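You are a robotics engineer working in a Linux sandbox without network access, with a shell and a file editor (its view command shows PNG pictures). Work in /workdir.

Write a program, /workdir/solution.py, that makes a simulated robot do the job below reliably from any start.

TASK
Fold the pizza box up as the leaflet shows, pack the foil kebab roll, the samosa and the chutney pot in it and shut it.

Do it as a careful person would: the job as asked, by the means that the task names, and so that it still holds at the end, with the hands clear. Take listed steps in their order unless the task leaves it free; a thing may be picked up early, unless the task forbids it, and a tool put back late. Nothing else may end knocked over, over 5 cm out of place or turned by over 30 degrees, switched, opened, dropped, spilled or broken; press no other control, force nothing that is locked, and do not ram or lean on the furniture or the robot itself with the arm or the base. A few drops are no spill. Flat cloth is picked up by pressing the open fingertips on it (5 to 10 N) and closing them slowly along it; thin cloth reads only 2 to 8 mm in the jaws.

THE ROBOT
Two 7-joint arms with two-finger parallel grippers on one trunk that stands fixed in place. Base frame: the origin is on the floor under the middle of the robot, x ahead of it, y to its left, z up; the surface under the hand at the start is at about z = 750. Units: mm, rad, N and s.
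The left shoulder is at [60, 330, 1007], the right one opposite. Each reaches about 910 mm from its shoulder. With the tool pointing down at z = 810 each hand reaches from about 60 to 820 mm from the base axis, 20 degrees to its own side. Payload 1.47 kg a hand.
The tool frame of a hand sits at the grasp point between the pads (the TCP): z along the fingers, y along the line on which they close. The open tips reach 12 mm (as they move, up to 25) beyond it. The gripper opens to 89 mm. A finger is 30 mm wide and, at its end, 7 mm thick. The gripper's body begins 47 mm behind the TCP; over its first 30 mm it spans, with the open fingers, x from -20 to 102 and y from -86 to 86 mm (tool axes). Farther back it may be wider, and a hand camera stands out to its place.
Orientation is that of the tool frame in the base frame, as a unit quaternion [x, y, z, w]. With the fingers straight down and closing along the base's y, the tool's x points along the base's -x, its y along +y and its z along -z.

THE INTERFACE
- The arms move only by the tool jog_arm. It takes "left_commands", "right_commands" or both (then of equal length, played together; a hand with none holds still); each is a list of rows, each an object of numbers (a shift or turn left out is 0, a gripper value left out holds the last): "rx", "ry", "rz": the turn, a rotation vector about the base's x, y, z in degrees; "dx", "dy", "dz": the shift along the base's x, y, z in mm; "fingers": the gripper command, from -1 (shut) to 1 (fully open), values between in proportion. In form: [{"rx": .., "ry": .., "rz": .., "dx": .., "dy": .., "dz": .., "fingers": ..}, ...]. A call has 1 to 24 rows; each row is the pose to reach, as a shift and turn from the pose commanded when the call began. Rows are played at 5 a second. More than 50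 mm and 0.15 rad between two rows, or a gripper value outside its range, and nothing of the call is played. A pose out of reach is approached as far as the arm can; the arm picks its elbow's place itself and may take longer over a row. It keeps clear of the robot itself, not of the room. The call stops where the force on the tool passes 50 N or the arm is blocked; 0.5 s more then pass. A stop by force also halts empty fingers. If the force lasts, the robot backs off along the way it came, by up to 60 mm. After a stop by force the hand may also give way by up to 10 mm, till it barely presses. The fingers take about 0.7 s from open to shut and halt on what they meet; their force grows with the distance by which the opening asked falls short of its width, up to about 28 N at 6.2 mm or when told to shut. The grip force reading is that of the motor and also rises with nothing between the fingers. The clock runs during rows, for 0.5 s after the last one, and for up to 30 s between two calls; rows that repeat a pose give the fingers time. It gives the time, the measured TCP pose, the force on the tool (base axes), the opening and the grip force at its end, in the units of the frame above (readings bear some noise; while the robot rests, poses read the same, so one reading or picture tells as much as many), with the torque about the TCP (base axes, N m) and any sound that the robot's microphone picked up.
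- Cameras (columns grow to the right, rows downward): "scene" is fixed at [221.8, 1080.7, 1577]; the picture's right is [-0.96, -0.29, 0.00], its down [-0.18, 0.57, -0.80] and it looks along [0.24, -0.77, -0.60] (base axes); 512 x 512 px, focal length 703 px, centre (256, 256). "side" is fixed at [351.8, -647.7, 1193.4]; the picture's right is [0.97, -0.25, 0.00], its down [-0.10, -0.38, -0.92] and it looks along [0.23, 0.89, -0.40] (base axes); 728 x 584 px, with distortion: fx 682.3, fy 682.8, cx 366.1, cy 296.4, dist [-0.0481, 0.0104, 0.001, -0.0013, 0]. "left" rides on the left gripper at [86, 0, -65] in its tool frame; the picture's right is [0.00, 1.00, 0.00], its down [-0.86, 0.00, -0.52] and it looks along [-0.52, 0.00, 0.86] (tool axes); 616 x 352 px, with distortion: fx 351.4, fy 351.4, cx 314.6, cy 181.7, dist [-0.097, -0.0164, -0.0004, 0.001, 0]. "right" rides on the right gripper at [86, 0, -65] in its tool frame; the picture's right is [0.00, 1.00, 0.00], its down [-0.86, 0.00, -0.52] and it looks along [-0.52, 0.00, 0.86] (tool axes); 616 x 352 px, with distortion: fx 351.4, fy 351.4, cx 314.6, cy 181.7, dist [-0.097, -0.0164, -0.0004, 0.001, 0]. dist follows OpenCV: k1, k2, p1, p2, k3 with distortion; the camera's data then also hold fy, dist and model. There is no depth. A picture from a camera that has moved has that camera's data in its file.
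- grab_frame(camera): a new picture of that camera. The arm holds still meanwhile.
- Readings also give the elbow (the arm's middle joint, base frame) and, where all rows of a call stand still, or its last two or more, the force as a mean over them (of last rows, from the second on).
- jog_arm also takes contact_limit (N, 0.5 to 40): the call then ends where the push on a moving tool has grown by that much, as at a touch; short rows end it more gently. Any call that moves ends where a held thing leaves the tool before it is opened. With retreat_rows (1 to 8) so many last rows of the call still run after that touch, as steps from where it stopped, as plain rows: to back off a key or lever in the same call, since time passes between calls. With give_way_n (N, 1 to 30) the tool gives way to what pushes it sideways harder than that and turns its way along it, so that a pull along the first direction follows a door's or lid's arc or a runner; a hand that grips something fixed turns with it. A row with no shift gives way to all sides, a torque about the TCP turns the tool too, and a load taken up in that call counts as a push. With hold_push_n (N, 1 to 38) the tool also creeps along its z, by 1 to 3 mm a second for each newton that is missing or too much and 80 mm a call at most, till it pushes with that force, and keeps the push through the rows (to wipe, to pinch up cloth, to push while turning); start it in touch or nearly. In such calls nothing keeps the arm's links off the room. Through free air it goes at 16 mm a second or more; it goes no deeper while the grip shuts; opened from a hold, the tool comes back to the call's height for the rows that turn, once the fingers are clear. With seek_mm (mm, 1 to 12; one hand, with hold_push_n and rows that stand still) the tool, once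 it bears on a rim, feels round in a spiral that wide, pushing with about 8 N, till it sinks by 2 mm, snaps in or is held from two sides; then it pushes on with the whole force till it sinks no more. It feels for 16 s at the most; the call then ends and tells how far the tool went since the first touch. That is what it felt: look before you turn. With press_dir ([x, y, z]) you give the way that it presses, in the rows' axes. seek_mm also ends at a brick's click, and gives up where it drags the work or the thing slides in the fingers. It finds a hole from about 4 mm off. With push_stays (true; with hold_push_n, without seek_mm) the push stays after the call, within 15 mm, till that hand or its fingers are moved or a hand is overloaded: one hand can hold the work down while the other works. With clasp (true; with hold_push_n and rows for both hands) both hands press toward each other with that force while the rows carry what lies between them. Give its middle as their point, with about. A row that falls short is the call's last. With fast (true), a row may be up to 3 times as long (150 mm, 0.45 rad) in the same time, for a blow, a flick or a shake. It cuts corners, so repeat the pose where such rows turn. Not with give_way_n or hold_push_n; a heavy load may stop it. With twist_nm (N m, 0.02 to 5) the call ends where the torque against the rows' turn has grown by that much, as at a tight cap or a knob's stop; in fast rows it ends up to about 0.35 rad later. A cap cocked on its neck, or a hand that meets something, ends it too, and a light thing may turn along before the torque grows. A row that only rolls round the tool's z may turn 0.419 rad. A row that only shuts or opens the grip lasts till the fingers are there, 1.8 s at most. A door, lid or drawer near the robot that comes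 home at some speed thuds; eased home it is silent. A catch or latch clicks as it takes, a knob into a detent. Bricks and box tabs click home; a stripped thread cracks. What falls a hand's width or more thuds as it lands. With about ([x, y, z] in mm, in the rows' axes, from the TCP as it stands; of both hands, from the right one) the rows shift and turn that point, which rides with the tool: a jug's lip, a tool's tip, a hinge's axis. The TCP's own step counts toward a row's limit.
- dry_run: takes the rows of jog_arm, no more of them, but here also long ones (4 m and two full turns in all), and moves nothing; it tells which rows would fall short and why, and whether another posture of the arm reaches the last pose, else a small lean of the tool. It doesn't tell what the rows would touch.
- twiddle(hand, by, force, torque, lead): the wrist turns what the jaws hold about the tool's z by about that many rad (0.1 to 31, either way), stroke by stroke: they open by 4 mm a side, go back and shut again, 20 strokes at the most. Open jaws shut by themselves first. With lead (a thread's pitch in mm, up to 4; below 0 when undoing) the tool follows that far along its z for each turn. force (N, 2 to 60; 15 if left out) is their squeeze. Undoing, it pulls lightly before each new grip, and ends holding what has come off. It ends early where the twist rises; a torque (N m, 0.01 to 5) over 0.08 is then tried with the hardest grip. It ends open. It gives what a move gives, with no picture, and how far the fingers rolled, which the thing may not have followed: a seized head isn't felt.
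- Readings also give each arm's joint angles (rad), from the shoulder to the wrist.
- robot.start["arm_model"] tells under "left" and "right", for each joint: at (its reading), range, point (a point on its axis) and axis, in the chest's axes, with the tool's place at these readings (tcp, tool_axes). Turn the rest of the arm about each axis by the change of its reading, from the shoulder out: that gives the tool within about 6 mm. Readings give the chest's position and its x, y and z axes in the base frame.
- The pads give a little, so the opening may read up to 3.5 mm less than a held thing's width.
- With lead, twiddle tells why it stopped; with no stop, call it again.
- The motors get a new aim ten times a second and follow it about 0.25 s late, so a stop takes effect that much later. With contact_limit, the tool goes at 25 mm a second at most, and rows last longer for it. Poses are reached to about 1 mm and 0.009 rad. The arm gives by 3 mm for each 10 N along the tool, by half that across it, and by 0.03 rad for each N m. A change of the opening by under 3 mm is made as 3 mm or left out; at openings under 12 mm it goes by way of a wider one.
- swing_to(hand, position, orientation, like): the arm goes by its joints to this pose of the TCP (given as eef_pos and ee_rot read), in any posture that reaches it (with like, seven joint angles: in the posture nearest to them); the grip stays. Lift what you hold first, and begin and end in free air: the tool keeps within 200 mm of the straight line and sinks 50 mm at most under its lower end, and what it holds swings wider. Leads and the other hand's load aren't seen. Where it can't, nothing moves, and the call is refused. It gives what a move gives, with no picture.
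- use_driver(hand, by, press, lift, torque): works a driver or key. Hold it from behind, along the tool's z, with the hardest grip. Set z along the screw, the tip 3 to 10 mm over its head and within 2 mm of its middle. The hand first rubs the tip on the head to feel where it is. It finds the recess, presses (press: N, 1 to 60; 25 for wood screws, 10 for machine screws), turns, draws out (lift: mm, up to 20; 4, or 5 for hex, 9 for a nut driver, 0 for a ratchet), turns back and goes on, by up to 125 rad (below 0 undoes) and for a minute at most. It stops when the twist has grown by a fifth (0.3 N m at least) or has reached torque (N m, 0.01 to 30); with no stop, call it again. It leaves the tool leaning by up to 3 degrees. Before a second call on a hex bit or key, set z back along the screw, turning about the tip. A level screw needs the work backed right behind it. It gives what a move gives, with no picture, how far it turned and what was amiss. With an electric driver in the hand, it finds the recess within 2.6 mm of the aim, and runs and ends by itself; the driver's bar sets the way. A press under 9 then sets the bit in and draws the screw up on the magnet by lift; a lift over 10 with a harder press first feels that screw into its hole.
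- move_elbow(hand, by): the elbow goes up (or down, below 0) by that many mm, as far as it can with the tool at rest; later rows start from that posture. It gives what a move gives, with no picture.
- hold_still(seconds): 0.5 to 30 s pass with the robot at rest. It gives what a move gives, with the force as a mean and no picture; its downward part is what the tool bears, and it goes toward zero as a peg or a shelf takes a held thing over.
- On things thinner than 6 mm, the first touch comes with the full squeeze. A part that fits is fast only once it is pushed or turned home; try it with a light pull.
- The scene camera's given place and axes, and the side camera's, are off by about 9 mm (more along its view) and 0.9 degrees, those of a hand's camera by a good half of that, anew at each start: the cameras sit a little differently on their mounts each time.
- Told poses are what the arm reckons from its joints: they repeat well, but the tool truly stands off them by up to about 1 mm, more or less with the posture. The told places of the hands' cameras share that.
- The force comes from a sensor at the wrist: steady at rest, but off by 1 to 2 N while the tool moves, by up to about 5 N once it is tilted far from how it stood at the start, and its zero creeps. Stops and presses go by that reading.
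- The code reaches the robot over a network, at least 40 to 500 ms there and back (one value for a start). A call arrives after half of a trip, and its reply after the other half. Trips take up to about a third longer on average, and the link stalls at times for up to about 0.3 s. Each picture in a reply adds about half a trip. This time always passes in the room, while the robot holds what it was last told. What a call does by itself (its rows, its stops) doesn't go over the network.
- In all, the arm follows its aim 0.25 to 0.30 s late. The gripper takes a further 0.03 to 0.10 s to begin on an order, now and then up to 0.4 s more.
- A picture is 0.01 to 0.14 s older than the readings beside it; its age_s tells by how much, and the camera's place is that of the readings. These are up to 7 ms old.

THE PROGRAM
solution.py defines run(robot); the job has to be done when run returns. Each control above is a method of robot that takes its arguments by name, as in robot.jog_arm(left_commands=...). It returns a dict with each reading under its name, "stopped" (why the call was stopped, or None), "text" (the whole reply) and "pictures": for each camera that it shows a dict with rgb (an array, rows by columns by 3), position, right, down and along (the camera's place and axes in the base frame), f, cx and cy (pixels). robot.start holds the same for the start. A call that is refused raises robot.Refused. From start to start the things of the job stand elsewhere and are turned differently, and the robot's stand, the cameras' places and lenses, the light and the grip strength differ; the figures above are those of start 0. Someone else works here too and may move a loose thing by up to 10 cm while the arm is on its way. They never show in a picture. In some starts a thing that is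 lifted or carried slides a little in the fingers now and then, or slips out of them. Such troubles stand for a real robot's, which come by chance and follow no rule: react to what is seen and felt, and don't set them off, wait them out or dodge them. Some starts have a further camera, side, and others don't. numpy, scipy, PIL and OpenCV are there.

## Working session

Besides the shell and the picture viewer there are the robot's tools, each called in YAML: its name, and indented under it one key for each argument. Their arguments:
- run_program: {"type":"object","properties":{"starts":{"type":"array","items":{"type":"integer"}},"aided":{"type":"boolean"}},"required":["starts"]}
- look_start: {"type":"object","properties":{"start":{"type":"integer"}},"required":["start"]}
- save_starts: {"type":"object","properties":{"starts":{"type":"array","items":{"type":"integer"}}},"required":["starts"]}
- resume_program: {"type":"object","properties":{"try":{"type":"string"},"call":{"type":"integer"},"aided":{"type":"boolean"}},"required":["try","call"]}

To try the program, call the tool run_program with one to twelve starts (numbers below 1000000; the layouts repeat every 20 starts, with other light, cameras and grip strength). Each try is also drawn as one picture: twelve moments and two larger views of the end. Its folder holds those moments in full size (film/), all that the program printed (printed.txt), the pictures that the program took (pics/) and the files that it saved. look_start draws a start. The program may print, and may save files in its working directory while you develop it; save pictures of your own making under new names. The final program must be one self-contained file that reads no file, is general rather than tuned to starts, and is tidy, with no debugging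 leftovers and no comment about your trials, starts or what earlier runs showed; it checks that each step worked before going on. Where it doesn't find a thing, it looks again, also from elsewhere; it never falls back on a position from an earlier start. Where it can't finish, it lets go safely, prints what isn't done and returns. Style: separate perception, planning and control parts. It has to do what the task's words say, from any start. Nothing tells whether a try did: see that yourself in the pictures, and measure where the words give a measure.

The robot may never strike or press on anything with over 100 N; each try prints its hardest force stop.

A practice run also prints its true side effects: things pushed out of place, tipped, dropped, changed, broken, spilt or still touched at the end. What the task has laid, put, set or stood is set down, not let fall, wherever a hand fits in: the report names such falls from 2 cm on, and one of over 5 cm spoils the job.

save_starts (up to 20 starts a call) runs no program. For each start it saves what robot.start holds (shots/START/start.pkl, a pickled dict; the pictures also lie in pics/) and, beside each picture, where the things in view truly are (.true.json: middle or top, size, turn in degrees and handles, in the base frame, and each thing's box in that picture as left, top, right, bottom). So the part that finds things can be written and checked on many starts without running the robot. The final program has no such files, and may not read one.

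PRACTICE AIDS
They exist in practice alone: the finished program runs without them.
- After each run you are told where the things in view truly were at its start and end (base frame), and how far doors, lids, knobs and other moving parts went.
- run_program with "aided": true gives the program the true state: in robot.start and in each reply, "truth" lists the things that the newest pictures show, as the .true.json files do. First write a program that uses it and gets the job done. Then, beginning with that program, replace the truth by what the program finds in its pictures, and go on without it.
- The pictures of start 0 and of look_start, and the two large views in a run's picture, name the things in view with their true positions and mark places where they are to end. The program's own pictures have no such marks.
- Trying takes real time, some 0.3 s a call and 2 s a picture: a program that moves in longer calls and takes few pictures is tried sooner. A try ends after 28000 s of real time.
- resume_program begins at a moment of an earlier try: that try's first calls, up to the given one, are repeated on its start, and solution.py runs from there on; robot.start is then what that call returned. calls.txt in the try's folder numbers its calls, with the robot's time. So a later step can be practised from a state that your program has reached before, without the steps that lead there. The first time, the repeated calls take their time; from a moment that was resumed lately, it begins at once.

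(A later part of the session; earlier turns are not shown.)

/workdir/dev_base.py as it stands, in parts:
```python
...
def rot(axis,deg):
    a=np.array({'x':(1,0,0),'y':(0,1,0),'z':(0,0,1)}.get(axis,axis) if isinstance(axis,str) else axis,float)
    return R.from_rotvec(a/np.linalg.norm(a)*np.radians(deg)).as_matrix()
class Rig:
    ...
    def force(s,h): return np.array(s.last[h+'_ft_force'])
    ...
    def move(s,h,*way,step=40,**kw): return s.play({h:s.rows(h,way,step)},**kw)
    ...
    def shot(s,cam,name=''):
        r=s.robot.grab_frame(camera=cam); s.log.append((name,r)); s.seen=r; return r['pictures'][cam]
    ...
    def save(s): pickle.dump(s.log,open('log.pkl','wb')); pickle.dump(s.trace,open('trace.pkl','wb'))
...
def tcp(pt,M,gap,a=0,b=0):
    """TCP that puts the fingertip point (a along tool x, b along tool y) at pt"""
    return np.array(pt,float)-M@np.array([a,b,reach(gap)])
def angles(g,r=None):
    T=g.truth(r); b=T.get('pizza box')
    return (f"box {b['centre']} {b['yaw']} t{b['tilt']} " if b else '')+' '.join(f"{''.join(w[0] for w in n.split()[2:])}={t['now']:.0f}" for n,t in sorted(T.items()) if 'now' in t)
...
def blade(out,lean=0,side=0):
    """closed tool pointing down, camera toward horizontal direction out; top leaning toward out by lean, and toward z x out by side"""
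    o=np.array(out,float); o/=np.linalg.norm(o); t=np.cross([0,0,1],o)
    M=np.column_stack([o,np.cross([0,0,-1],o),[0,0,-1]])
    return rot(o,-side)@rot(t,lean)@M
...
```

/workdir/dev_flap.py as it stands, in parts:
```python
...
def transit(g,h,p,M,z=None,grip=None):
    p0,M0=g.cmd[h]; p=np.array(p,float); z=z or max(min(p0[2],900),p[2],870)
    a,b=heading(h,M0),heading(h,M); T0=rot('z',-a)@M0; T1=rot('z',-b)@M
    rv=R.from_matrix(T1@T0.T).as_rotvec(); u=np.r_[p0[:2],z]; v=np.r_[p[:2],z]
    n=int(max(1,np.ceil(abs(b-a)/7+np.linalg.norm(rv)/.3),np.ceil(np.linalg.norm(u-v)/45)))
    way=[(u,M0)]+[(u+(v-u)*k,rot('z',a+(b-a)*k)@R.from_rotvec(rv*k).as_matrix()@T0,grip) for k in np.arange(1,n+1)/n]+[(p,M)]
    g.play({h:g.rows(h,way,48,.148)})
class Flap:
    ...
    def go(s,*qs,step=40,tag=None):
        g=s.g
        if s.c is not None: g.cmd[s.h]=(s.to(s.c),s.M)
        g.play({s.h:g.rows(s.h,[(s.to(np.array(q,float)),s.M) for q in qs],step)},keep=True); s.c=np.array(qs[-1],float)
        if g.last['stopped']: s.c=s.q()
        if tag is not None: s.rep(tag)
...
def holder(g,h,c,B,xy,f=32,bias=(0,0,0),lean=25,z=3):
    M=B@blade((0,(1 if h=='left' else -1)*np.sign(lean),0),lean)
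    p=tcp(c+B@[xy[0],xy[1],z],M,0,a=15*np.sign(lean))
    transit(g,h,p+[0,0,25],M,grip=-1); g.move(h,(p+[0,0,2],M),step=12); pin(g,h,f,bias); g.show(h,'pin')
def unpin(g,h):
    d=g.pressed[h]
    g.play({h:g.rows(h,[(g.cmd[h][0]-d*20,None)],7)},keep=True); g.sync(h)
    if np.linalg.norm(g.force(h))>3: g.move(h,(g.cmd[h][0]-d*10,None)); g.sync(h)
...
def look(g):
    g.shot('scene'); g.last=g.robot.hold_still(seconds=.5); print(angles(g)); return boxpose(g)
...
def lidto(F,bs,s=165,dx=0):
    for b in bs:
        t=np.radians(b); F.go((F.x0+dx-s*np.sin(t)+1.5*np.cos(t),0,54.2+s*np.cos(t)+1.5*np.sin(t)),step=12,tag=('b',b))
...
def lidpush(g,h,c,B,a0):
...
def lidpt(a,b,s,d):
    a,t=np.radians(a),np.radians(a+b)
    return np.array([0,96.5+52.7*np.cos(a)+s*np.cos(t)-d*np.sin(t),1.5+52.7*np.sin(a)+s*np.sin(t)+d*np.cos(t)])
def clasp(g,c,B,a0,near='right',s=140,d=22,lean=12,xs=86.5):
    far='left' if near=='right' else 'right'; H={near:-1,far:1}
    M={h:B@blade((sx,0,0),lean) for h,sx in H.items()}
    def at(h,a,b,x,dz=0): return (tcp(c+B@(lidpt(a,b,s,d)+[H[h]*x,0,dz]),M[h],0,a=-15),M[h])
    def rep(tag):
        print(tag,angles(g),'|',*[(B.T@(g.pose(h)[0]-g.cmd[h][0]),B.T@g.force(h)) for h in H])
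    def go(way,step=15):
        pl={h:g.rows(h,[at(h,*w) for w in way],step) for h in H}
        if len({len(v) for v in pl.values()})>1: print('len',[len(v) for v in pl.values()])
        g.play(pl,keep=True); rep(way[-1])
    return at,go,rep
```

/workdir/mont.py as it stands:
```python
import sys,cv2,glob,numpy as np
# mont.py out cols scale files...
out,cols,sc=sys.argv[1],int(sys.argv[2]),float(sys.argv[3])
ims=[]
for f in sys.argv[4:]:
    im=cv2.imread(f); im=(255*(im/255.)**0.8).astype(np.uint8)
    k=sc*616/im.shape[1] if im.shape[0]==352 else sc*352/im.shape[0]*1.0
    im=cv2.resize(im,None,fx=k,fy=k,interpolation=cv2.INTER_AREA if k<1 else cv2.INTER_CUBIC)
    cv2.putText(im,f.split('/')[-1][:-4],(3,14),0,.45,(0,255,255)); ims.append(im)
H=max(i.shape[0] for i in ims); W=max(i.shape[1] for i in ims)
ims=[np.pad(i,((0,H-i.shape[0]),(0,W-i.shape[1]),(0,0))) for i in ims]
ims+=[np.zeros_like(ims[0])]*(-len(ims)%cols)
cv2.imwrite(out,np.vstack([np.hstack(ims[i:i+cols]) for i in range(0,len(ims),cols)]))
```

```bash
cd /workdir && head -14 runs/044_start0/printed.txt; python mont.py v/a.png 2 1.2 runs/044_start0/pics/*side.png; ls runs/044_start0/pics
```

```text
box [456.0, 40.0, 751.0] 0.0 t0 bw=26 fw=90 iw=88 lbe=86 ls=89 l=-1 lf=100 rbe=86 rlw=49 rs=90 wt=91
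(26, 0, 128) box [456.0, 40.0, 751.0] 0.0 t0 bw=26 lbe=86 llw=48 l=-1 lf=100 rbe=86 rlw=49 | (array([0.1, 0.2, 0.4]), array([0.1, 0.2, 0.3])) (array([ 0.3, -0.5,  0.2]), array([ 0.3, -0.2,  0.1]))
(26, 0, 100) box [456.0, 38.0, 752.0] 0.0 t0 bw=24 lbe=86 llw=70 ls=89 l=-1 lf=100 rbe=86 rlw=73 | (array([-0.1,  0.5,  0.1]), array([-1.6,  0.1,  0.6])) (array([ 0. , -0.5, -0.7]), array([ 2.2, -0.2, -0.3]))
(26, 0, 86) box [454.0, 38.0, 752.0] -1.0 t0 bw=23 lbe=85 llw=89 ls=89 l=-1 lf=100 rbe=86 rlw=92 | (array([-2.5,  1.6,  0.5]), array([-3.6,  0.9,  0.9])) (array([1.1, 0.2, 0.5]), array([ 3.9, -0.3, -0.1]))
(38, 0, 86) box [454.0, 37.0, 752.0] 0.0 t0 bw=34 lbe=85 llw=91 ls=89 l=-1 lf=100 rbe=86 rlw=92 rs=90 | (array([-1.6,  0.8,  0.4]), array([-3.2, -0.2,  0.3])) (array([ 0.5, -0.2,  0.2]), array([ 3.7,  0. , -0.5]))
(50, 0, 86) box [456.0, 21.0, 758.0] 0.0 t3 bw=37 lbe=85 llw=92 ls=89 l=-0 lf=100 rbe=86 rlw=92 rs=90 | (array([-1.5,  0.2, -0.4]), array([-3.2,  0.3,  0.4])) (array([0.6, 0.5, 0.4]), array([ 3.4,  0. , -0.4]))
(62, 0, 86) box [453.0, -3.0, 763.0] -1.0 t7 bw=37 lbe=85 llw=92 ls=89 l=-0 lf=100 rbe=86 rlw=91 rs=90 | (array([-1.6,  1.6,  0.6]), array([-3. ,  0.5,  0. ])) (array([0.5, 0.2, 0.7]), array([ 3.4, -0.3, -0.3]))
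(74, 0, 86) box [453.0, -35.0, 765.0] -1.0 t8 bw=38 lbe=85 llw=91 ls=89 l=-0 lf=100 rbe=86 rlw=91 rs=90 | (array([-1.5,  1.1,  0.2]), array([-2.9,  0.2,  0. ])) (array([1.1, 0. , 0.4]), array([ 3.4, -0.1, -0.1]))
(84, 0, 86) box [453.0, -48.0, 761.0] -1.0 t6 bw=46 lbe=86 llw=93 ls=89 l=2 lf=100 rbe=87 rfe=90 rlw=91 rs=90 wt=91 | (array([-1.2,  1.5,  0.1]), array([-3.8,  1.2,  0.4])) (array([0.5, 0.3, 0.3]), array([ 3.8, -0.5, -0.5]))
(91, 0, 86) box [453.0, -53.0, 756.0] -1.0 t3 bw=54 lbe=87 llw=94 ls=89 l=3 lf=100 rbe=88 rfe=90 rlw=90 rs=90 wt=91 | (array([-0.8,  1.6, -0.5]), array([-3.2,  1.2,  0.2])) (array([ 0.8,  0.7, -0.2]), array([ 3.3, -0.7, -0.6]))
(91, 12, 86) box [452.0, -64.0, 751.0] -1.0 t0 bw=58 lbe=87 llw=94 ls=89 l=8 lf=100 rbe=88 rfe=90 rlw=89 rs=90 wt=91 | (array([-0.8,  2. ,  2.1]), array([-3.8,  1.4,  2.4])) (array([1.2, 0.8, 1.4]), array([3.2, 0.2, 1.4]))
(91, 24, 86) box [451.0, -69.0, 751.0] -2.0 t0 bw=60 lbe=88 llw=94 ls=89 l=10 lf=100 rbe=88 rfe=90 rlw=90 rs=90 wt=91 | (array([-0.6,  1.3,  1. ]), array([-3.3,  1.3,  1.8])) (array([1. , 0.7, 0.9]), array([3. , 0.1, 1.3]))
(91, 36, 86) box [449.0, -74.0, 751.0] -2.0 t0 bw=62 lbe=88 llw=95 ls=89 l=10 lf=100 rbe=88 rfe=90 rlw=88 rs=90 wt=91 | (array([-0.2,  0.3,  0.8]), array([-2.5,  0.8,  1.3])) (array([1.1, 1.1, 0.9]), array([3.5, 0.1, 0.9]))
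(91, 48, 86) box [447.0, -83.0, 770.0] -3.0 t11 bw=20 iw=88 lbe=86 llw=54 ls=89 l=-2 rbe=86 rfe=90 rlw=50 rs=90 wt=91 | (array([ 0.2,  0.2, -0.2]), array([0.3, 0. , 0.4])) (array([-0.3, -0.2, -0.1]), array([ 0.3, -0.2, -0.4]))
357_side.json
357_side.png
358_scene.json
358_scene.png
364_side.json
364_side.png
368_side.json
368_side.png
376_side.json
376_side.png
383_side.json
383_side.png
386_side.json
386_side.png
```

View /workdir/v/a.png

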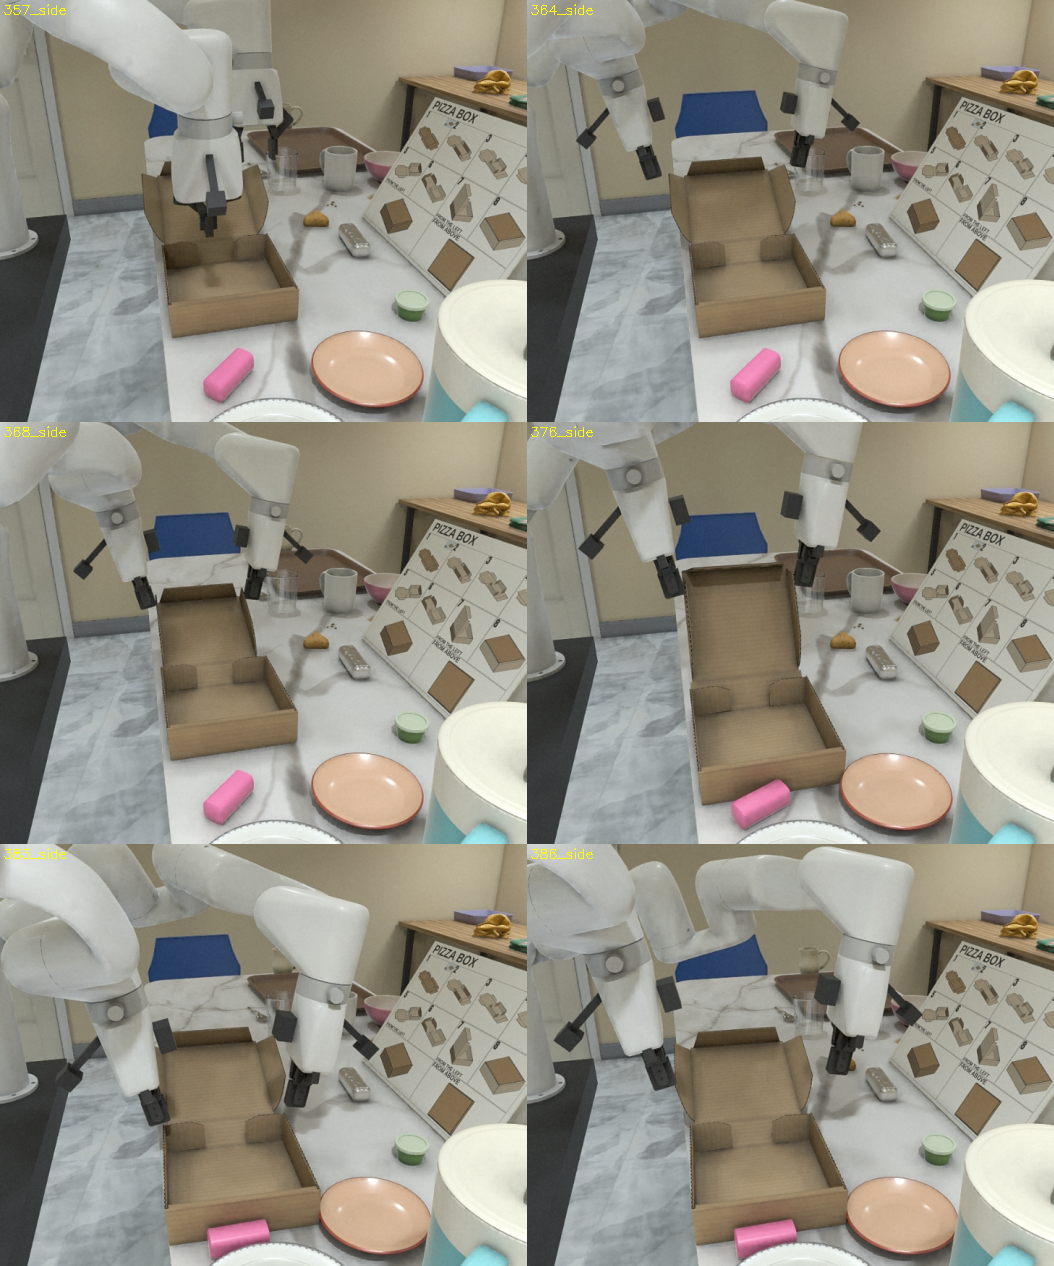

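```bash
cd /workdir
cat > exp.py <<'EOF'
def run(robot):
    g=Rig(robot)
    try:
        c,B=look(g); B=np.eye(3)
        g.move('right',((456,-60,900),None))
        holder(g,'right',c,B,(0,-110),f=12,lean=20,z=52)
        transit(g,'left',(456,400,900),B@blade((0,1,0)),grip=-1)
        F=lidpush(g,'left',c,B,26)
        lidto(F,(10,20,30,40,50,58,64,70))
        g.shot('side')
        g.last=robot.hold_still(seconds=2.5)
        lidto(F,(60,50,40,30,20,10,0,-10,-20))
        F.go(F.c+[20,0,50])
        unpin(g,'right'); g.move('right',(g.cmd['right'][0]+[0,-30,40],None))
        c,B=look(g); g.shot('side')
    finally: g.save()
EOF
cat dev_base.py dev_flap.py exp.py > solution.py
```

```text
(no output)
```

resume_program:
  try: "043_start0"
  call: 300
  aided: true

```text
start 0: the program ran to its end; ended at 629 s after 41 calls; force stops 0; side effects: none; picture: runs/045_start0/film.png
truly, at the start (base frame, mm): pizza box middle [503.0, 51.0, 751.0], turned 15.0 degrees; foil kebab roll middle [725.0, 146.0, 764.0], turned -95.0 degrees; pizza box inside top [503.0, 52.0, 753.0], turned 15.0 degrees; samosa middle [682.0, 258.0, 764.0], turned 103.0 degrees; chutney pot middle [718.0, -86.0, 764.0], turned -30.0 degrees; toothpick holder middle [429.0, -161.0, 764.0], turned -46.0 degrees; holder cap middle [405.0, -184.0, 764.0], turned -49.0 degrees; pizza box left front ear middle [421.0, -98.0, 751.0], turned to -0.0 degrees (shut 90.0, open 0.0); pizza box inner wall middle [551.0, -126.0, 751.0], turned to -0.0 degrees (shut 90.0, open 0.0); pizza box wall top middle [543.0, -97.0, 751.0], turned to -0.0 degrees (shut 90.0, open 0.0); pizza box front wall middle [535.0, -68.0, 751.0], turned to -0.0 degrees (shut 90.0, open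 0.0); curry plate middle [446.0, -317.0, 764.0], turned -50.0 degrees; peach saucer middle [595.0, -195.0, 761.0], turned -90.0 degrees; jug lid middle [632.0, -402.0, 970.0], turned 28.0 degrees; pizza box left side middle [389.0, 20.0, 751.0], turned to 0.0 degrees (shut 90.0, open 0.0); pizza box left lid wing middle [336.0, 259.0, 751.0], turned to 0.0 degrees (shut 90.0, open 0.0)
truly, at the end (base frame, mm): pizza box middle [456.0, 40.0, 751.0], turned 0.0 degrees; foil kebab roll middle [725.0, 146.0, 764.0], turned -95.0 degrees; pizza box inside top [456.0, 42.0, 753.0], turned 0.0 degrees; samosa middle [682.0, 258.0, 764.0], turned 103.0 degrees; chutney pot middle [718.0, -86.0, 764.0], turned -30.0 degrees; pizza box wall top middle [456.0, -54.0, 804.0], turned to 90.9 degrees (shut 90.0, open 0.0); pizza box front wall middle [456.0, -57.0, 778.0], turned to 89.5 degrees (shut 90.0, open 0.0); pizza box inner wall middle [456.0, -50.0, 778.0], turned to 88.4 degrees (shut 90.0, open 0.0); toothpick holder middle [429.0, -161.0, 764.0], turned -46.0 degrees; holder cap middle [405.0, -184.0, 764.0], turned -49.0 degrees; pizza box right side middle [548.0, 39.0, 778.0], turned to 90.0 degrees (shut 90.0, open 0.0); pizza box lid flap middle [458.0, 334.0, 875.0], turned to 100.1 degrees (shut 90.0, open 0.0); pizza box left side middle [364.0, 40.0, 778.0], turned to 89.3 degrees (shut 90.0, open 0.0); peach saucer middle [595.0, -195.0, 761.0], turned -90.0 degrees; pizza box lid middle [458.0, 266.0, 816.0], turned to -0.8 degrees (shut 90.0, open 0.0); pizza box left lid wing middle [357.0, 263.0, 832.0], turned to 47.7 degrees (shut 90.0, open 0.0)
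truly, parts that move: pizza box left front ear turns from 90 (shut) to 0 (open) degrees: -0 at the start, -0 to -0 on the way, -0 at the end; pizza box inner wall turns from 90 (shut) to 0 (open) degrees: -0 at the start, -0 to 88.4 on the way, 88.4 at the end; pizza box wall top turns from 90 (shut) to 0 (open) degrees: -0 at the start, -0 to 90.9 on the way, 90.9 at the end; pizza box front wall turns from 90 (shut) to 0 (open) degrees: -0 at the start, -0 to 89.5 on the way, 89.5 at the end; pizza box left side turns from 90 (shut) to 0 (open) degrees: 0 at the start, 0 to 89.3 on the way, 89.3 at the end; pizza box left lid wing turns from 90 (shut) to 0 (open) degrees: 0 at the start, 0 to 47.8 on the way, 47.7 at the end; pizza box right lid wing turns from 90 (shut) to 0 (open) degrees: 49.2 at the start, 49.1 to 49.2 on the way, 49.1 at the end; pizza box left back ear turns from 90 (shut) to 0 (open) degrees: 85.6 at the start, 85.5 to 85.6 on the way, 85.5 at the end
 0.0 t 597.1
('b', 30) ang [27.3, None, None, None, None, 89.3, 90.0] cmd [-81.2   0.  197.8] tip [-81.7   0.3 197.6] F [-0.2 -0.3  0. ] [456.0, 40.0, 751.0] 0.0 t 598.5
('b', 40) ang [27.3, None, None, None, None, 89.3, 90.0] cmd [-104.9    0.   181.6] tip [-105.6    0.6  182.2] F [-0.1 -0.6  0.7] [456.0, 40.0, 751.0] 0.0 t 600.0
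('b', 50) ang [27.3, None, None, None, None, 89.3, 90.0] cmd [-125.4    0.   161.4] tip [-125.6   -0.4  160.9] F [-0.4 -0.4  0.2] [456.0, 40.0, 751.0] 0.0 t 601.4
('b', 58) ang [27.3, None, None, None, None, 89.3, 90.0] cmd [-139.1    0.   142.9] tip [-139.5    0.2  143.1] F [-0.3 -0.3  0. ] [456.0, 40.0, 751.0] 0.0 t 602.7
('b', 64) ang [27.3, None, None, None, None, 89.3, 90.0] cmd [-147.6    0.   127.9] tip [-148.    -0.2  127.4] F [-0.2 -0.2  0. ] [456.0, 40.0, 751.0] 0.0 t 604.0
('b', 70) ang [27.3, None, None, None, None, 89.3, 90.0] cmd [-154.5    0.   112. ] tip [-154.8    0.1  112.1] F [-0.3 -0.2  0.1] [456.0, 40.0, 751.0] 0.0 t 605.3
('b', 60) ang [27.3, None, None, None, None, 89.3, 90.0] cmd [-142.1    0.   138. ] tip [-142.8    0.   138. ] F [-0.5 -0.6  0.2] [456.0, 40.0, 751.0] 0.0 t 610.6
('b', 50) ang [27.3, None, None, None, None, 89.3, 90.0] cmd [-125.4    0.   161.4] tip [-125.7    0.   161.7] F [-0.1 -0.4 -0.1] [456.0, 40.0, 751.0] 0.0 t 612.1
('b', 40) ang [27.3, None, None, None, None, 89.3, 90.0] cmd [-104.9    0.   181.6] tip [-104.5    0.5  181.9] F [ 0.  -0.4  0.2] [456.0, 40.0, 751.0] 0.0 t 613.5
('b', 30) ang [27.3, None, None, None, None, 89.3, 90.0] cmd [-81.2   0.  197.8] tip [-81.1  -0.1 198. ] F [-0.3 -0.3  0.1] [456.0, 40.0, 751.0] 0.0 t 615.0
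('b', 20) ang [27.3, None, None, None, None, 89.3, 90.0] cmd [-55.    0.  209.8] tip [-55.2   0.5 209.9] F [-0.3 -0.4  0. ] [456.0, 40.0, 751.0] 0.0 t 616.4
('b', 10) ang [None, -0.8, None, None, None, 89.3, 90.0] cmd [-27.2   0.  217. ] tip [-27.1   0.4 216.6] F [-0.3 -0.6  0. ] [456.0, 40.0, 751.0] 0.0 t 617.9
('b', 0) ang [None, -0.8, None, None, None, 89.3, 90.0] cmd [  1.5   0.  219.2] tip [  1.1   0.5 219.1] F [-0.2 -0.1  0.2] [456.0, 40.0, 751.0] 0.0 t 619.3
('b', -10) ang [None, -0.8, 47.7, None, 100.1, 89.3, 90.0] cmd [ 30.1   0.  216.4] tip [ 29.6   0.2 216.5] F [-0.3 -0.4  0. ] [456.0, 40.0, 751.0] 0.0 t 620.8
('b', -20) ang [None, -0.8, 47.7, 49.1, 100.1, 89.3, 90.0] cmd [ 57.8   0.  208.7] tip [ 57.6   0.4 208.8] F [-0.1 -0.3  0.2] [456.0, 40.0, 751.0] 0.0 t 622.2
box [456.0, 40.0, 751.0] 0.0 t0 fw=90 iw=88 llw=48 ls=89 l=-1 lf=100 rs=90 wt=91
```

```bash
cd /workdir && cat runs/045_start0/printed.txt | cut -c1-200; python mont.py v/a.png 2 1.2 runs/045_start0/pics/*side.png; ls runs/045_start0/pics; tail -1 runs/045_start0/calls.txt
```

```text
box [456.0, 40.0, 751.0] 0.0 t0 bw=26 fw=90 iw=88 lbe=86 ls=89 l=-1 lf=100 rbe=86 rlw=49 rs=90 wt=91
pin right t 571.1 [455.2 -65.1 828.7] F [ 0.2  1.7 12.2] gap 0.0 
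36.666666666666664 ang [None, -1.5, 47.8, 49.2, 118.7, 89.3, 90.0] cmd [190.3   0.  119.7] tip [189.8   0.6 119.7] F [0.5 0.1 0.5] [456.0, 40.0, 751.0] 0.0 t 584.6
47.33333333333333 ang [None, -0.7, 47.8, 49.2, 100.4, 89.3, 90.0] cmd [160.8   0.  152.5] tip [160.2   0.5 152.4] F [-0.3 -0.3  0. ] [456.0, 40.0, 751.0] 0.0 t 586.5
58.0 ang [None, -0.7, 47.8, 49.2, 100.2, 89.3, 90.0] cmd [125.7   0.  179.2] tip [125.5  -0.1 179. ] F [-0.5 -0.2  0. ] [456.0, 40.0, 751.0] 0.0 t 588.4
68.66666666666666 ang [None, -0.7, 47.8, 49.2, 100.2, 89.3, 90.0] cmd [ 86.3   0.  199. ] tip [ 85.4   0.3 199.1] F [-0.2 -0.3  0.2] [456.0, 40.0, 751.0] 0.0 t 590.2
79.33333333333333 ang [None, -0.7, 47.8, 49.2, 100.2, 89.3, 90.0] cmd [ 43.9   0.  211.2] tip [ 42.9  -0.3 211.1] F [-0.2 -0.3 -0.1] [456.0, 40.0, 751.0] 0.0 t 592.1
90.0 ang [None, -0.7, None, None, 100.2, 89.3, 90.0] cmd [  0.    0.  215.3] tip [ -0.5  -0.2 215.4] F [-0.3 -0.5  0. ] [456.0, 40.0, 751.0] 0.0 t 594.1
('b', 10) ang [None, -0.7, None, None, None, 89.3, 90.0] cmd [-27.2   0.  217. ] tip [-28.    0.9 216.5] F [-0.2 -0.2  0. ] [456.0, 40.0, 751.0] 0.0 t 595.6
('b', 20) ang [27.3, None, None, None, None, 89.3, 90.0] cmd [-55.    0.  209.8] tip [-55.    0.  209.8] F [-0.2 -0.3  0.1] [456.0, 40.0, 751.0] 0.0 t 597.1
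('b', 30) ang [27.3, None, None, None, None, 89.3, 90.0] cmd [-81.2   0.  197.8] tip [-81.7   0.3 197.6] F [-0.2 -0.3  0. ] [456.0, 40.0, 751.0] 0.0 t 598.5
('b', 40) ang [27.3, None, None, None, None, 89.3, 90.0] cmd [-104.9    0.   181.6] tip [-105.6    0.6  182.2] F [-0.1 -0.6  0.7] [456.0, 40.0, 751.0] 0.0 t 600.0
('b', 50) ang [27.3, None, None, None, None, 89.3, 90.0] cmd [-125.4    0.   161.4] tip [-125.6   -0.4  160.9] F [-0.4 -0.4  0.2] [456.0, 40.0, 751.0] 0.0 t 601.4
('b', 58) ang [27.3, None, None, None, None, 89.3, 90.0] cmd [-139.1    0.   142.9] tip [-139.5    0.2  143.1] F [-0.3 -0.3  0. ] [456.0, 40.0, 751.0] 0.0 t 602.7
('b', 64) ang [27.3, None, None, None, None, 89.3, 90.0] cmd [-147.6    0.   127.9] tip [-148.    -0.2  127.4] F [-0.2 -0.2  0. ] [456.0, 40.0, 751.0] 0.0 t 604.0
('b', 70) ang [27.3, None, None, None, None, 89.3, 90.0] cmd [-154.5    0.   112. ] tip [-154.8    0.1  112.1] F [-0.3 -0.2  0.1] [456.0, 40.0, 751.0] 0.0 t 605.3
('b', 60) ang [27.3, None, None, None, None, 89.3, 90.0] cmd [-142.1    0.   138. ] tip [-142.8    0.   138. ] F [-0.5 -0.6  0.2] [456.0, 40.0, 751.0] 0.0 t 610.6
('b', 50) ang [27.3, None, None, None, None, 89.3, 90.0] cmd [-125.4    0.   161.4] tip [-125.7    0.   161.7] F [-0.1 -0.4 -0.1] [456.0, 40.0, 751.0] 0.0 t 612.1
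('b', 40) ang [27.3, None, None, None, None, 89.3, 90.0] cmd [-104.9    0.   181.6] tip [-104.5    0.5  181.9] F [ 0.  -0.4  0.2] [456.0, 40.0, 751.0] 0.0 t 613.5
('b', 30) ang [27.3, None, None, None, None, 89.3, 90.0] cmd [-81.2   0.  197.8] tip [-81.1  -0.1 198. ] F [-0.3 -0.3  0.1] [456.0, 40.0, 751.0] 0.0 t 615.0
('b', 20) ang [27.3, None, None, None, None, 89.3, 90.0] cmd [-55.    0.  209.8] tip [-55.2   0.5 209.9] F [-0.3 -0.4  0. ] [456.0, 40.0, 751.0] 0.0 t 616.4
('b', 10) ang [None, -0.8, None, None, None, 89.3, 90.0] cmd [-27.2   0.  217. ] tip [-27.1   0.4 216.6] F [-0.3 -0.6  0. ] [456.0, 40.0, 751.0] 0.0 t 617.9
('b', 0) ang [None, -0.8, None, None, None, 89.3, 90.0] cmd [  1.5   0.  219.2] tip [  1.1   0.5 219.1] F [-0.2 -0.1  0.2] [456.0, 40.0, 751.0] 0.0 t 619.3
('b', -10) ang [None, -0.8, 47.7, None, 100.1, 89.3, 90.0] cmd [ 30.1   0.  216.4] tip [ 29.6   0.2 216.5] F [-0.3 -0.4  0. ] [456.0, 40.0, 751.0] 0.0 t 620.8
('b', -20) ang [None, -0.8, 47.7, 49.1, 100.1, 89.3, 90.0] cmd [ 57.8   0.  208.7] tip [ 57.6   0.4 208.8] F [-0.1 -0.3  0.2] [456.0, 40.0, 751.0] 0.0 t 622.2
box [456.0, 40.0, 751.0] 0.0 t0 fw=90 iw=88 llw=48 ls=89 l=-1 lf=100 rs=90 wt=91
358_side.json
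358_side.png
359_scene.json
359_scene.png
384_side.json
384_side.png
399_scene.json
399_scene.png
401_side.json
401_side.png
341 628.5 s grab_frame
```

```bash
cd /workdir && cat >> dev_flap.py <<'EOF'
def pusher(g,h,c,B,lean=30,k=22):
    M=B@blade((0,1,0),lean); u=np.array([0,np.sin(np.radians(lean)),np.cos(np.radians(lean))])
    def at(a,b,back=0):
        q=lidpt(a,b,184.5,-1.5)-k*u if a+b<90-lean else lidpt(a,b,184.5-k,-1.5)
        return (tcp(c+B@(q+[0,back,0]),M,0,a=-15),M)
    def go(way,step=20):
        g.move(h,*[at(*w) for w in way],step=step); print(way[-1],angles(g),B.T@g.force(h),B.T@g.force('right' if h=='left' else 'left'))
    return at,go
EOF
cat > exp.py <<'EOF'
def run(robot):
    g=Rig(robot)
    try:
        c,B=look(g); B=np.eye(3)
        g.move('right',((456,-60,900),None))
        holder(g,'right',c,B,(0,-110),f=12,lean=20,z=52)
        at,go=pusher(g,'left',c,B)
        transit(g,'left',*at(26,0,30),z=930,grip=-1)
        go([(22,0,5)])
        for a in (36,48,60,75,90): go([(a-6,0),(a,0)])
        for b in (15,30,45,55,62,70): go([(91,b-6),(91,b)])
        g.shot('side')
        g.last=robot.hold_still(seconds=2.5)
        for a,b in ((85,62),(75,55),(65,48),(55,42),(45,36),(38,30)): go([(a,b)],6)
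        go([(38,30,30)])
        unpin(g,'right'); g.move('right',(g.cmd['right'][0]+[0,-30,40],None))
        c,B=look(g); g.shot('side')
    finally: g.save()
EOF
cat dev_base.py dev_flap.py exp.py > solution.py
```

```text
(no output)
```

resume_program:
  try: "043_start0"
  call: 300
  aided: true

```text
start 0: the program ran to its end; ended at 623 s after 34 calls; force stops 0; side effects: none; picture: runs/046_start0/film.png
truly, at the start (base frame, mm): pizza box middle [503.0, 51.0, 751.0], turned 15.0 degrees; foil kebab roll middle [725.0, 146.0, 764.0], turned -95.0 degrees; pizza box inside top [503.0, 52.0, 753.0], turned 15.0 degrees; samosa middle [682.0, 258.0, 764.0], turned 103.0 degrees; chutney pot middle [718.0, -86.0, 764.0], turned -30.0 degrees; toothpick holder middle [429.0, -161.0, 764.0], turned -46.0 degrees; holder cap middle [405.0, -184.0, 764.0], turned -49.0 degrees; pizza box left front ear middle [421.0, -98.0, 751.0], turned to -0.0 degrees (shut 90.0, open 0.0); pizza box inner wall middle [551.0, -126.0, 751.0], turned to -0.0 degrees (shut 90.0, open 0.0); pizza box wall top middle [543.0, -97.0, 751.0], turned to -0.0 degrees (shut 90.0, open 0.0); pizza box front wall middle [535.0, -68.0, 751.0], turned to -0.0 degrees (shut 90.0, open 0.0); curry plate middle [446.0, -317.0, 764.0], turned -50.0 degrees; peach saucer middle [595.0, -195.0, 761.0], turned -90.0 degrees; jug lid middle [632.0, -402.0, 970.0], turned 28.0 degrees; pizza box left side middle [389.0, 20.0, 751.0], turned to 0.0 degrees (shut 90.0, open 0.0); pizza box left lid wing middle [336.0, 259.0, 751.0], turned to 0.0 degrees (shut 90.0, open 0.0)
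truly, at the end (base frame, mm): pizza box middle [456.0, 40.0, 751.0], turned 0.0 degrees; foil kebab roll middle [725.0, 146.0, 764.0], turned -95.0 degrees; pizza box inside top [456.0, 42.0, 753.0], turned 0.0 degrees; samosa middle [682.0, 258.0, 764.0], turned 103.0 degrees; chutney pot middle [718.0, -86.0, 764.0], turned -30.0 degrees; pizza box wall top middle [455.0, -54.0, 805.0], turned to 90.5 degrees (shut 90.0, open 0.0); pizza box front wall middle [455.0, -57.0, 778.0], turned to 89.5 degrees (shut 90.0, open 0.0); toothpick holder middle [429.0, -161.0, 764.0], turned -46.0 degrees; pizza box lid middle [457.0, 175.0, 883.0], turned to 40.0 degrees (shut 90.0, open 0.0); pizza box lid flap middle [457.0, 156.0, 971.0], turned to 99.9 degrees (shut 90.0, open 0.0); holder cap middle [405.0, -184.0, 764.0], turned -49.0 degrees; pizza box left lid wing middle [352.0, 166.0, 886.0], turned to 26.7 degrees (shut 90.0, open 0.0); pizza box right lid wing middle [563.0, 165.0, 886.0], turned to 27.0 degrees (shut 90.0, open 0.0); pizza box right side middle [548.0, 39.0, 778.0], turned to 89.3 degrees (shut 90.0, open 0.0); pizza box left side middle [364.0, 41.0, 778.0], turned to 89.2 degrees (shut 90.0, open 0.0); peach saucer middle [595.0, -195.0, 761.0], turned -90.0 degrees
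truly, parts that move: pizza box left front ear turns from 90 (shut) to 0 (open) degrees: -0 at the start, -0 to -0 on the way, -0 at the end; pizza box inner wall turns from 90 (shut) to 0 (open) degrees: -0 at the start, -0 to 88.7 on the way, 88.7 at the end; pizza box wall top turns from 90 (shut) to 0 (open) degrees: -0 at the start, -0 to 90.9 on the way, 90.5 at the end; pizza box front wall turns from 90 (shut) to 0 (open) degrees: -0 at the start, -0 to 89.5 on the way, 89.5 at the end; pizza box left side turns from 90 (shut) to 0 (open) degrees: 0 at the start, 0 to 89.3 on the way, 89.2 at the end; pizza box left lid wing turns from 90 (shut) to 0 (open) degrees: 0 at the start, 0 to 47.8 on the way, 26.7 at the end; pizza box right lid wing turns from 90 (shut) to 0 (open) degrees: 49.2 at the start, 10.4 to 49.2 on the way, 27 at the end; pizza box left back ear turns from 90 (shut) to 0 (open) degrees: 85.6 at the start, 85.6 to 85.6 on the way, 85.6 at the end
fw=90 iw=88 llw=48 ls=89 l=-1 lf=100 rlw=49 rs=90 wt=91 [ 0.1 -0.1 -0.1] [-0.2  0.3 11. ]
(36, 0) box [456.0, 40.0, 751.0] 0.0 t0 fw=90 iw=88 llw=48 ls=89 l=0 lf=100 rlw=49 rs=90 wt=91 [-0.2  0.3 -0.2] [-0.4  0.  10.7]
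(48, 0) box [456.0, 40.0, 751.0] 0.0 t0 fw=90 iw=88 llw=48 ls=89 l=2 lf=100 rlw=49 rs=90 wt=91 [ 0.1  0.4 -0.2] [-0.5 -0.5 11.4]
(60, 0) box [456.0, 40.0, 752.0] 0.0 t0 fw=90 iw=88 llw=48 ls=89 l=4 lf=100 rlw=49 rs=90 wt=91 [-0.1  0.2 -0.2] [-0.7 -0.6 11.3]
(75, 0) box [456.0, 40.0, 752.0] 0.0 t0 fw=90 iw=88 llw=48 ls=89 l=7 lf=100 rlw=49 rs=90 wt=91 [ 0.3  0.4 -0.3] [-0.8 -1.  11.6]
(90, 0) box [456.0, 40.0, 752.0] 0.0 t0 fw=90 iw=88 llw=48 ls=89 l=8 lf=100 rlw=49 rs=90 wt=91 [ 0.3  0.6 -0.1] [-0.7 -1.1 11.6]
(91, 15) box [456.0, 40.0, 752.0] 0.0 t0 fw=90 iw=88 llw=48 ls=89 l=16 lf=100 rlw=49 rs=90 wt=91 [0.  0.9 0.3] [-0.5 -0.4 11.1]
(91, 30) box [456.0, 40.0, 752.0] 0.0 t0 fw=90 iw=88 llw=48 ls=89 l=31 lf=100 rlw=49 rs=90 wt=91 [-0.4  0.6  0.4] [-0.4 -0.7 11.1]
(91, 45) box [456.0, 40.0, 752.0] 0.0 t0 fw=90 iw=88 llw=48 ls=89 l=46 lf=100 rlw=49 rs=90 wt=91 [0.3 0.7 0.4] [-0.5 -0.5 11.2]
(91, 55) box [456.0, 40.0, 752.0] 0.0 t0 fw=90 iw=89 llw=34 ls=89 l=55 lf=100 rlw=34 rs=89 wt=90 [-0.5  1.8  2.7] [-0.5 -0.6 11. ]
(91, 62) box [456.0, 40.0, 751.0] 0.0 t0 fw=90 iw=89 llw=23 ls=89 l=63 lf=100 rlw=23 rs=89 wt=90 [0.1 1.6 2. ] [-0.2 -0.1 10.8]
(91, 70) box [456.0, 40.0, 751.0] 0.0 t0 fw=90 iw=89 llw=11 ls=89 l=72 lf=104 rlw=11 rs=89 wt=90 [-0.6  1.9  3. ] [-0.3 -0.5 11.5]
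(85, 62) box [456.0, 40.0, 751.0] 0.0 t0 fw=90 iw=89 llw=27 ls=89 l=61 lf=100 rlw=27 rs=89 wt=90 [0.2 0.2 0.1] [-0.6 -0.8 11.3]
(75, 55) box [456.0, 40.0, 751.0] 0.0 t0 fw=90 iw=89 llw=27 ls=89 l=56 lf=100 rlw=27 rs=89 wt=90 [0.  0.1 0.2] [ 0.8  0.4 12. ]
(65, 48) box [456.0, 40.0, 751.0] 0.0 t0 fw=90 iw=89 llw=27 ls=89 l=49 lf=100 rlw=27 rs=89 wt=90 [0.1 0.2 0. ] [ 0.2 -0.2 12.8]
(55, 42) box [456.0, 40.0, 751.0] 0.0 t0 fw=90 iw=89 llw=27 ls=89 l=43 lf=100 rlw=27 rs=89 wt=90 [0.2 0.1 0. ] [ 0.3  0.  12.5]
(45, 36) box [456.0, 40.0, 751.0] 0.0 t0 fw=90 iw=89 llw=27 ls=89 l=40 lf=100 rlw=27 rs=89 wt=90 [0.2 0.6 0.3] [ 0.4 -0.1 11.8]
(38, 30) box [456.0, 40.0, 751.0] 0.0 t0 fw=90 iw=89 llw=27 ls=89 l=40 lf=100 rlw=27 rs=89 wt=90 [ 0.3 -0.2 -0.1] [ 0.1 -0.2 12.5]
(38, 30, 30) box [456.0, 40.0, 751.0] 0.0 t0 fw=90 iw=89 llw=27 ls=89 l=40 lf=100 rlw=27 rs=89 wt=90 [ 0.4 -0.2  0. ] [-0.1 -0.5 13.1]
box [456.0, 40.0, 751.0] 0.0 t0 fw=90 llw=27 ls=89 l=40 lf=100 rlw=27 rs=89 wt=90
```

```bash
cd /workdir && cat runs/046_start0/printed.txt | cut -c1-200; python mont.py v/a.png 2 1.2 runs/046_start0/pics/*side.png; tail -1 runs/046_start0/calls.txt
```

```text
box [456.0, 40.0, 751.0] 0.0 t0 bw=26 fw=90 iw=88 lbe=86 ls=89 l=-1 lf=100 rbe=86 rlw=49 rs=90 wt=91
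pin right t 569.8 [455.  -64.9 828.9] F [ 1.   1.5 10.2] gap 0.0 
(22, 0, 5) box [456.0, 40.0, 751.0] 0.0 t0 fw=90 iw=88 llw=48 ls=89 l=-1 lf=100 rlw=49 rs=90 wt=91 [ 0.1 -0.1 -0.1] [-0.2  0.3 11. ]
(36, 0) box [456.0, 40.0, 751.0] 0.0 t0 fw=90 iw=88 llw=48 ls=89 l=0 lf=100 rlw=49 rs=90 wt=91 [-0.2  0.3 -0.2] [-0.4  0.  10.7]
(48, 0) box [456.0, 40.0, 751.0] 0.0 t0 fw=90 iw=88 llw=48 ls=89 l=2 lf=100 rlw=49 rs=90 wt=91 [ 0.1  0.4 -0.2] [-0.5 -0.5 11.4]
(60, 0) box [456.0, 40.0, 752.0] 0.0 t0 fw=90 iw=88 llw=48 ls=89 l=4 lf=100 rlw=49 rs=90 wt=91 [-0.1  0.2 -0.2] [-0.7 -0.6 11.3]
(75, 0) box [456.0, 40.0, 752.0] 0.0 t0 fw=90 iw=88 llw=48 ls=89 l=7 lf=100 rlw=49 rs=90 wt=91 [ 0.3  0.4 -0.3] [-0.8 -1.  11.6]
(90, 0) box [456.0, 40.0, 752.0] 0.0 t0 fw=90 iw=88 llw=48 ls=89 l=8 lf=100 rlw=49 rs=90 wt=91 [ 0.3  0.6 -0.1] [-0.7 -1.1 11.6]
(91, 15) box [456.0, 40.0, 752.0] 0.0 t0 fw=90 iw=88 llw=48 ls=89 l=16 lf=100 rlw=49 rs=90 wt=91 [0.  0.9 0.3] [-0.5 -0.4 11.1]
(91, 30) box [456.0, 40.0, 752.0] 0.0 t0 fw=90 iw=88 llw=48 ls=89 l=31 lf=100 rlw=49 rs=90 wt=91 [-0.4  0.6  0.4] [-0.4 -0.7 11.1]
(91, 45) box [456.0, 40.0, 752.0] 0.0 t0 fw=90 iw=88 llw=48 ls=89 l=46 lf=100 rlw=49 rs=90 wt=91 [0.3 0.7 0.4] [-0.5 -0.5 11.2]
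(91, 55) box [456.0, 40.0, 752.0] 0.0 t0 fw=90 iw=89 llw=34 ls=89 l=55 lf=100 rlw=34 rs=89 wt=90 [-0.5  1.8  2.7] [-0.5 -0.6 11. ]
(91, 62) box [456.0, 40.0, 751.0] 0.0 t0 fw=90 iw=89 llw=23 ls=89 l=63 lf=100 rlw=23 rs=89 wt=90 [0.1 1.6 2. ] [-0.2 -0.1 10.8]
(91, 70) box [456.0, 40.0, 751.0] 0.0 t0 fw=90 iw=89 llw=11 ls=89 l=72 lf=104 rlw=11 rs=89 wt=90 [-0.6  1.9  3. ] [-0.3 -0.5 11.5]
(85, 62) box [456.0, 40.0, 751.0] 0.0 t0 fw=90 iw=89 llw=27 ls=89 l=61 lf=100 rlw=27 rs=89 wt=90 [0.2 0.2 0.1] [-0.6 -0.8 11.3]
(75, 55) box [456.0, 40.0, 751.0] 0.0 t0 fw=90 iw=89 llw=27 ls=89 l=56 lf=100 rlw=27 rs=89 wt=90 [0.  0.1 0.2] [ 0.8  0.4 12. ]
(65, 48) box [456.0, 40.0, 751.0] 0.0 t0 fw=90 iw=89 llw=27 ls=89 l=49 lf=100 rlw=27 rs=89 wt=90 [0.1 0.2 0. ] [ 0.2 -0.2 12.8]
(55, 42) box [456.0, 40.0, 751.0] 0.0 t0 fw=90 iw=89 llw=27 ls=89 l=43 lf=100 rlw=27 rs=89 wt=90 [0.2 0.1 0. ] [ 0.3  0.  12.5]
(45, 36) box [456.0, 40.0, 751.0] 0.0 t0 fw=90 iw=89 llw=27 ls=89 l=40 lf=100 rlw=27 rs=89 wt=90 [0.2 0.6 0.3] [ 0.4 -0.1 11.8]
(38, 30) box [456.0, 40.0, 751.0] 0.0 t0 fw=90 iw=89 llw=27 ls=89 l=40 lf=100 rlw=27 rs=89 wt=90 [ 0.3 -0.2 -0.1] [ 0.1 -0.2 12.5]
(38, 30, 30) box [456.0, 40.0, 751.0] 0.0 t0 fw=90 iw=89 llw=27 ls=89 l=40 lf=100 rlw=27 rs=89 wt=90 [ 0.4 -0.2  0. ] [-0.1 -0.5 13.1]
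box [456.0, 40.0, 751.0] 0.0 t0 fw=90 llw=27 ls=89 l=40 lf=100 rlw=27 rs=89 wt=90
334 622.2 s grab_frame
```

```bash
cd /workdir
python - <<'EOF'
s=open('dev_flap.py').read()
s=s.replace("M={h:B@blade((sx,0,0),lean) for h,sx in H.items()}","M={h:B@rot('x',-12 if h=='left' else 0)@blade((sx,0,0),lean) for h,sx in H.items()}")
open('dev_flap.py','w').write(s)
EOF
cat > exp.py <<'EOF'
def run(robot):
    g=Rig(robot)
    try:
        c,B=look(g); B=np.eye(3)
        at,go,rep=clasp(g,c,B,26)
        transit(g,'left',*at('left',48,40,145,20),z=1030,grip=-1)
        p,M=at('right',48,40,145,20)
        transit(g,'right',(300,-60,960),M,z=960,grip=-1)
        transit(g,'right',p,M,z=960)
        go([(48,40,140)]); go([(48,40,100)],8); go([(48,40,85.5)],4); g.shot('side')
        for a,b in ((55,44),(62,48),(69,52),(75,56),(80,60),(84,65),(87,70),(88,74)): go([(a,b,85.5)])
        g.shot('side')
        go([(88,74,96)],3)
        go([(88,74,105,30)])
        g.shot('side')
        g.move('left',(g.cmd['left'][0]+[0,150,30],None))
        c,B=look(g); g.shot('side')
    finally: g.save()
EOF
cat dev_base.py dev_flap.py exp.py > solution.py
```

```text
(no output)
```

resume_program:
  try: "046_start0"
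  call: 334
  aided: true

```text
start 0: the program crashed; ended at 642 s after 6 calls; force stops 0; side effects: none; picture: runs/047_start0/film.png
truly, at the start (base frame, mm): pizza box middle [503.0, 51.0, 751.0], turned 15.0 degrees; foil kebab roll middle [725.0, 146.0, 764.0], turned -95.0 degrees; pizza box inside top [503.0, 52.0, 753.0], turned 15.0 degrees; samosa middle [682.0, 258.0, 764.0], turned 103.0 degrees; chutney pot middle [718.0, -86.0, 764.0], turned -30.0 degrees; toothpick holder middle [429.0, -161.0, 764.0], turned -46.0 degrees; holder cap middle [405.0, -184.0, 764.0], turned -49.0 degrees; pizza box left front ear middle [421.0, -98.0, 751.0], turned to -0.0 degrees (shut 90.0, open 0.0); pizza box inner wall middle [551.0, -126.0, 751.0], turned to -0.0 degrees (shut 90.0, open 0.0); pizza box wall top middle [543.0, -97.0, 751.0], turned to -0.0 degrees (shut 90.0, open 0.0); pizza box front wall middle [535.0, -68.0, 751.0], turned to -0.0 degrees (shut 90.0, open 0.0); curry plate middle [446.0, -317.0, 764.0], turned -50.0 degrees; peach saucer middle [595.0, -195.0, 761.0], turned -90.0 degrees; jug lid middle [632.0, -402.0, 970.0], turned 28.0 degrees; pizza box left side middle [389.0, 20.0, 751.0], turned to 0.0 degrees (shut 90.0, open 0.0); pizza box left lid wing middle [336.0, 259.0, 751.0], turned to 0.0 degrees (shut 90.0, open 0.0)
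truly, at the end (base frame, mm): pizza box middle [456.0, 40.0, 751.0], turned 0.0 degrees; foil kebab roll middle [725.0, 146.0, 764.0], turned -95.0 degrees; pizza box inside top [456.0, 42.0, 753.0], turned 0.0 degrees; samosa middle [682.0, 258.0, 764.0], turned 103.0 degrees; chutney pot middle [718.0, -86.0, 764.0], turned -30.0 degrees; pizza box right lid wing middle [563.0, 165.0, 886.0], turned to 27.0 degrees (shut 90.0, open 0.0); pizza box left lid wing middle [352.0, 166.0, 886.0], turned to 26.7 degrees (shut 90.0, open 0.0); pizza box lid flap middle [457.0, 156.0, 971.0], turned to 99.9 degrees (shut 90.0, open 0.0); pizza box lid middle [457.0, 175.0, 883.0], turned to 40.0 degrees (shut 90.0, open 0.0); pizza box left side middle [364.0, 41.0, 778.0], turned to 89.2 degrees (shut 90.0, open 0.0); pizza box left back ear middle [394.0, 135.0, 778.0], turned to 86.4 degrees (shut 90.0, open 0.0); pizza box right back ear middle [520.0, 134.0, 778.0], turned to 86.4 degrees (shut 90.0, open 0.0); pizza box right side middle [548.0, 39.0, 778.0], turned to 89.3 degrees (shut 90.0, open 0.0); pizza box back wall middle [457.0, 154.0, 771.0], turned to 48.2 degrees (shut 90.0, open 0.0); pizza box wall top middle [455.0, -54.0, 805.0], turned to 90.5 degrees (shut 90.0, open 0.0); pizza box inner wall middle [455.0, -50.0, 778.0], turned to 88.7 degrees (shut 90.0, open 0.0)
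truly, parts that move: pizza box left front ear turns from 90 (shut) to 0 (open) degrees: -0 at the start, -0 to -0 on the way, -0 at the end; pizza box inner wall turns from 90 (shut) to 0 (open) degrees: -0 at the start, -0 to 88.7 on the way, 88.7 at the end; pizza box wall top turns from 90 (shut) to 0 (open) degrees: -0 at the start, -0 to 90.9 on the way, 90.5 at the end; pizza box front wall turns from 90 (shut) to 0 (open) degrees: -0 at the start, -0 to 89.5 on the way, 89.5 at the end; pizza box left side turns from 90 (shut) to 0 (open) degrees: 0 at the start, 0 to 89.3 on the way, 89.2 at the end; pizza box left lid wing turns from 90 (shut) to 0 (open) degrees: 0 at the start, 0 to 47.8 on the way, 26.7 at the end; pizza box right lid wing turns from 90 (shut) to 0 (open) degrees: 49.2 at the start, 10.4 to 49.2 on the way, 27 at the end; pizza box left back ear turns from 90 (shut) to 0 (open) degrees: 85.6 at the start, 85.6 to 86.4 on the way, 86.4 at the end
box [456.0, 40.0, 751.0] 0.0 t0 fw=90 llw=27 ls=89 l=40 lf=100 rlw=27 rs=89 wt=90
['right hand out of reach, approached as far as the arm can: row 5 (row 5: the arm would meet the other arm; short by 21.0 mm and 0.0 rad)'] [('right', array([294.9,  89.5, 959.4]), array([291.3, 154.7, 971.8]))]
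Traceback (most recent call last):
  File "solution.py", line 316, in run
    transit(g,'right',p,M,z=960)
    ~~~~~~~^^^^^^^^^^^^^^^^^^^^^
  File "solution.py", line 117, in transit
    g.play({h:g.rows(h,way,48,.148)})
    ~~~~~~^^^^^^^^^^^^^^^^^^^^^^^^^^^
  File "solution.py", line 43, in play
    if any(np.linalg.norm(s.pose(h)[0]-v[k:k+24][-1][0])>15 for h,v in plans.items()): raise RuntimeError('short')
                                                                                       ^^^^^^^^^^^^^^^^^^^^^^^^^^^
RuntimeError: short
```

```bash
cd /workdir && head -8 runs/047_start0/printed.txt | cut -c1-250; python mont.py v/a.png 2 1.2 runs/047_start0/pics/*side.png; tail -1 runs/047_start0/calls.txt
```

```text
box [456.0, 40.0, 751.0] 0.0 t0 fw=90 llw=27 ls=89 l=40 lf=100 rlw=27 rs=89 wt=90
['right hand out of reach, approached as far as the arm can: row 5 (row 5: the arm would meet the other arm; short by 21.0 mm and 0.0 rad)'] [('right', array([294.9,  89.5, 959.4]), array([291.3, 154.7, 971.8]))]
Traceback (most recent call last):
  File "solution.py", line 316, in run
340 642.0 s jog_arm
```

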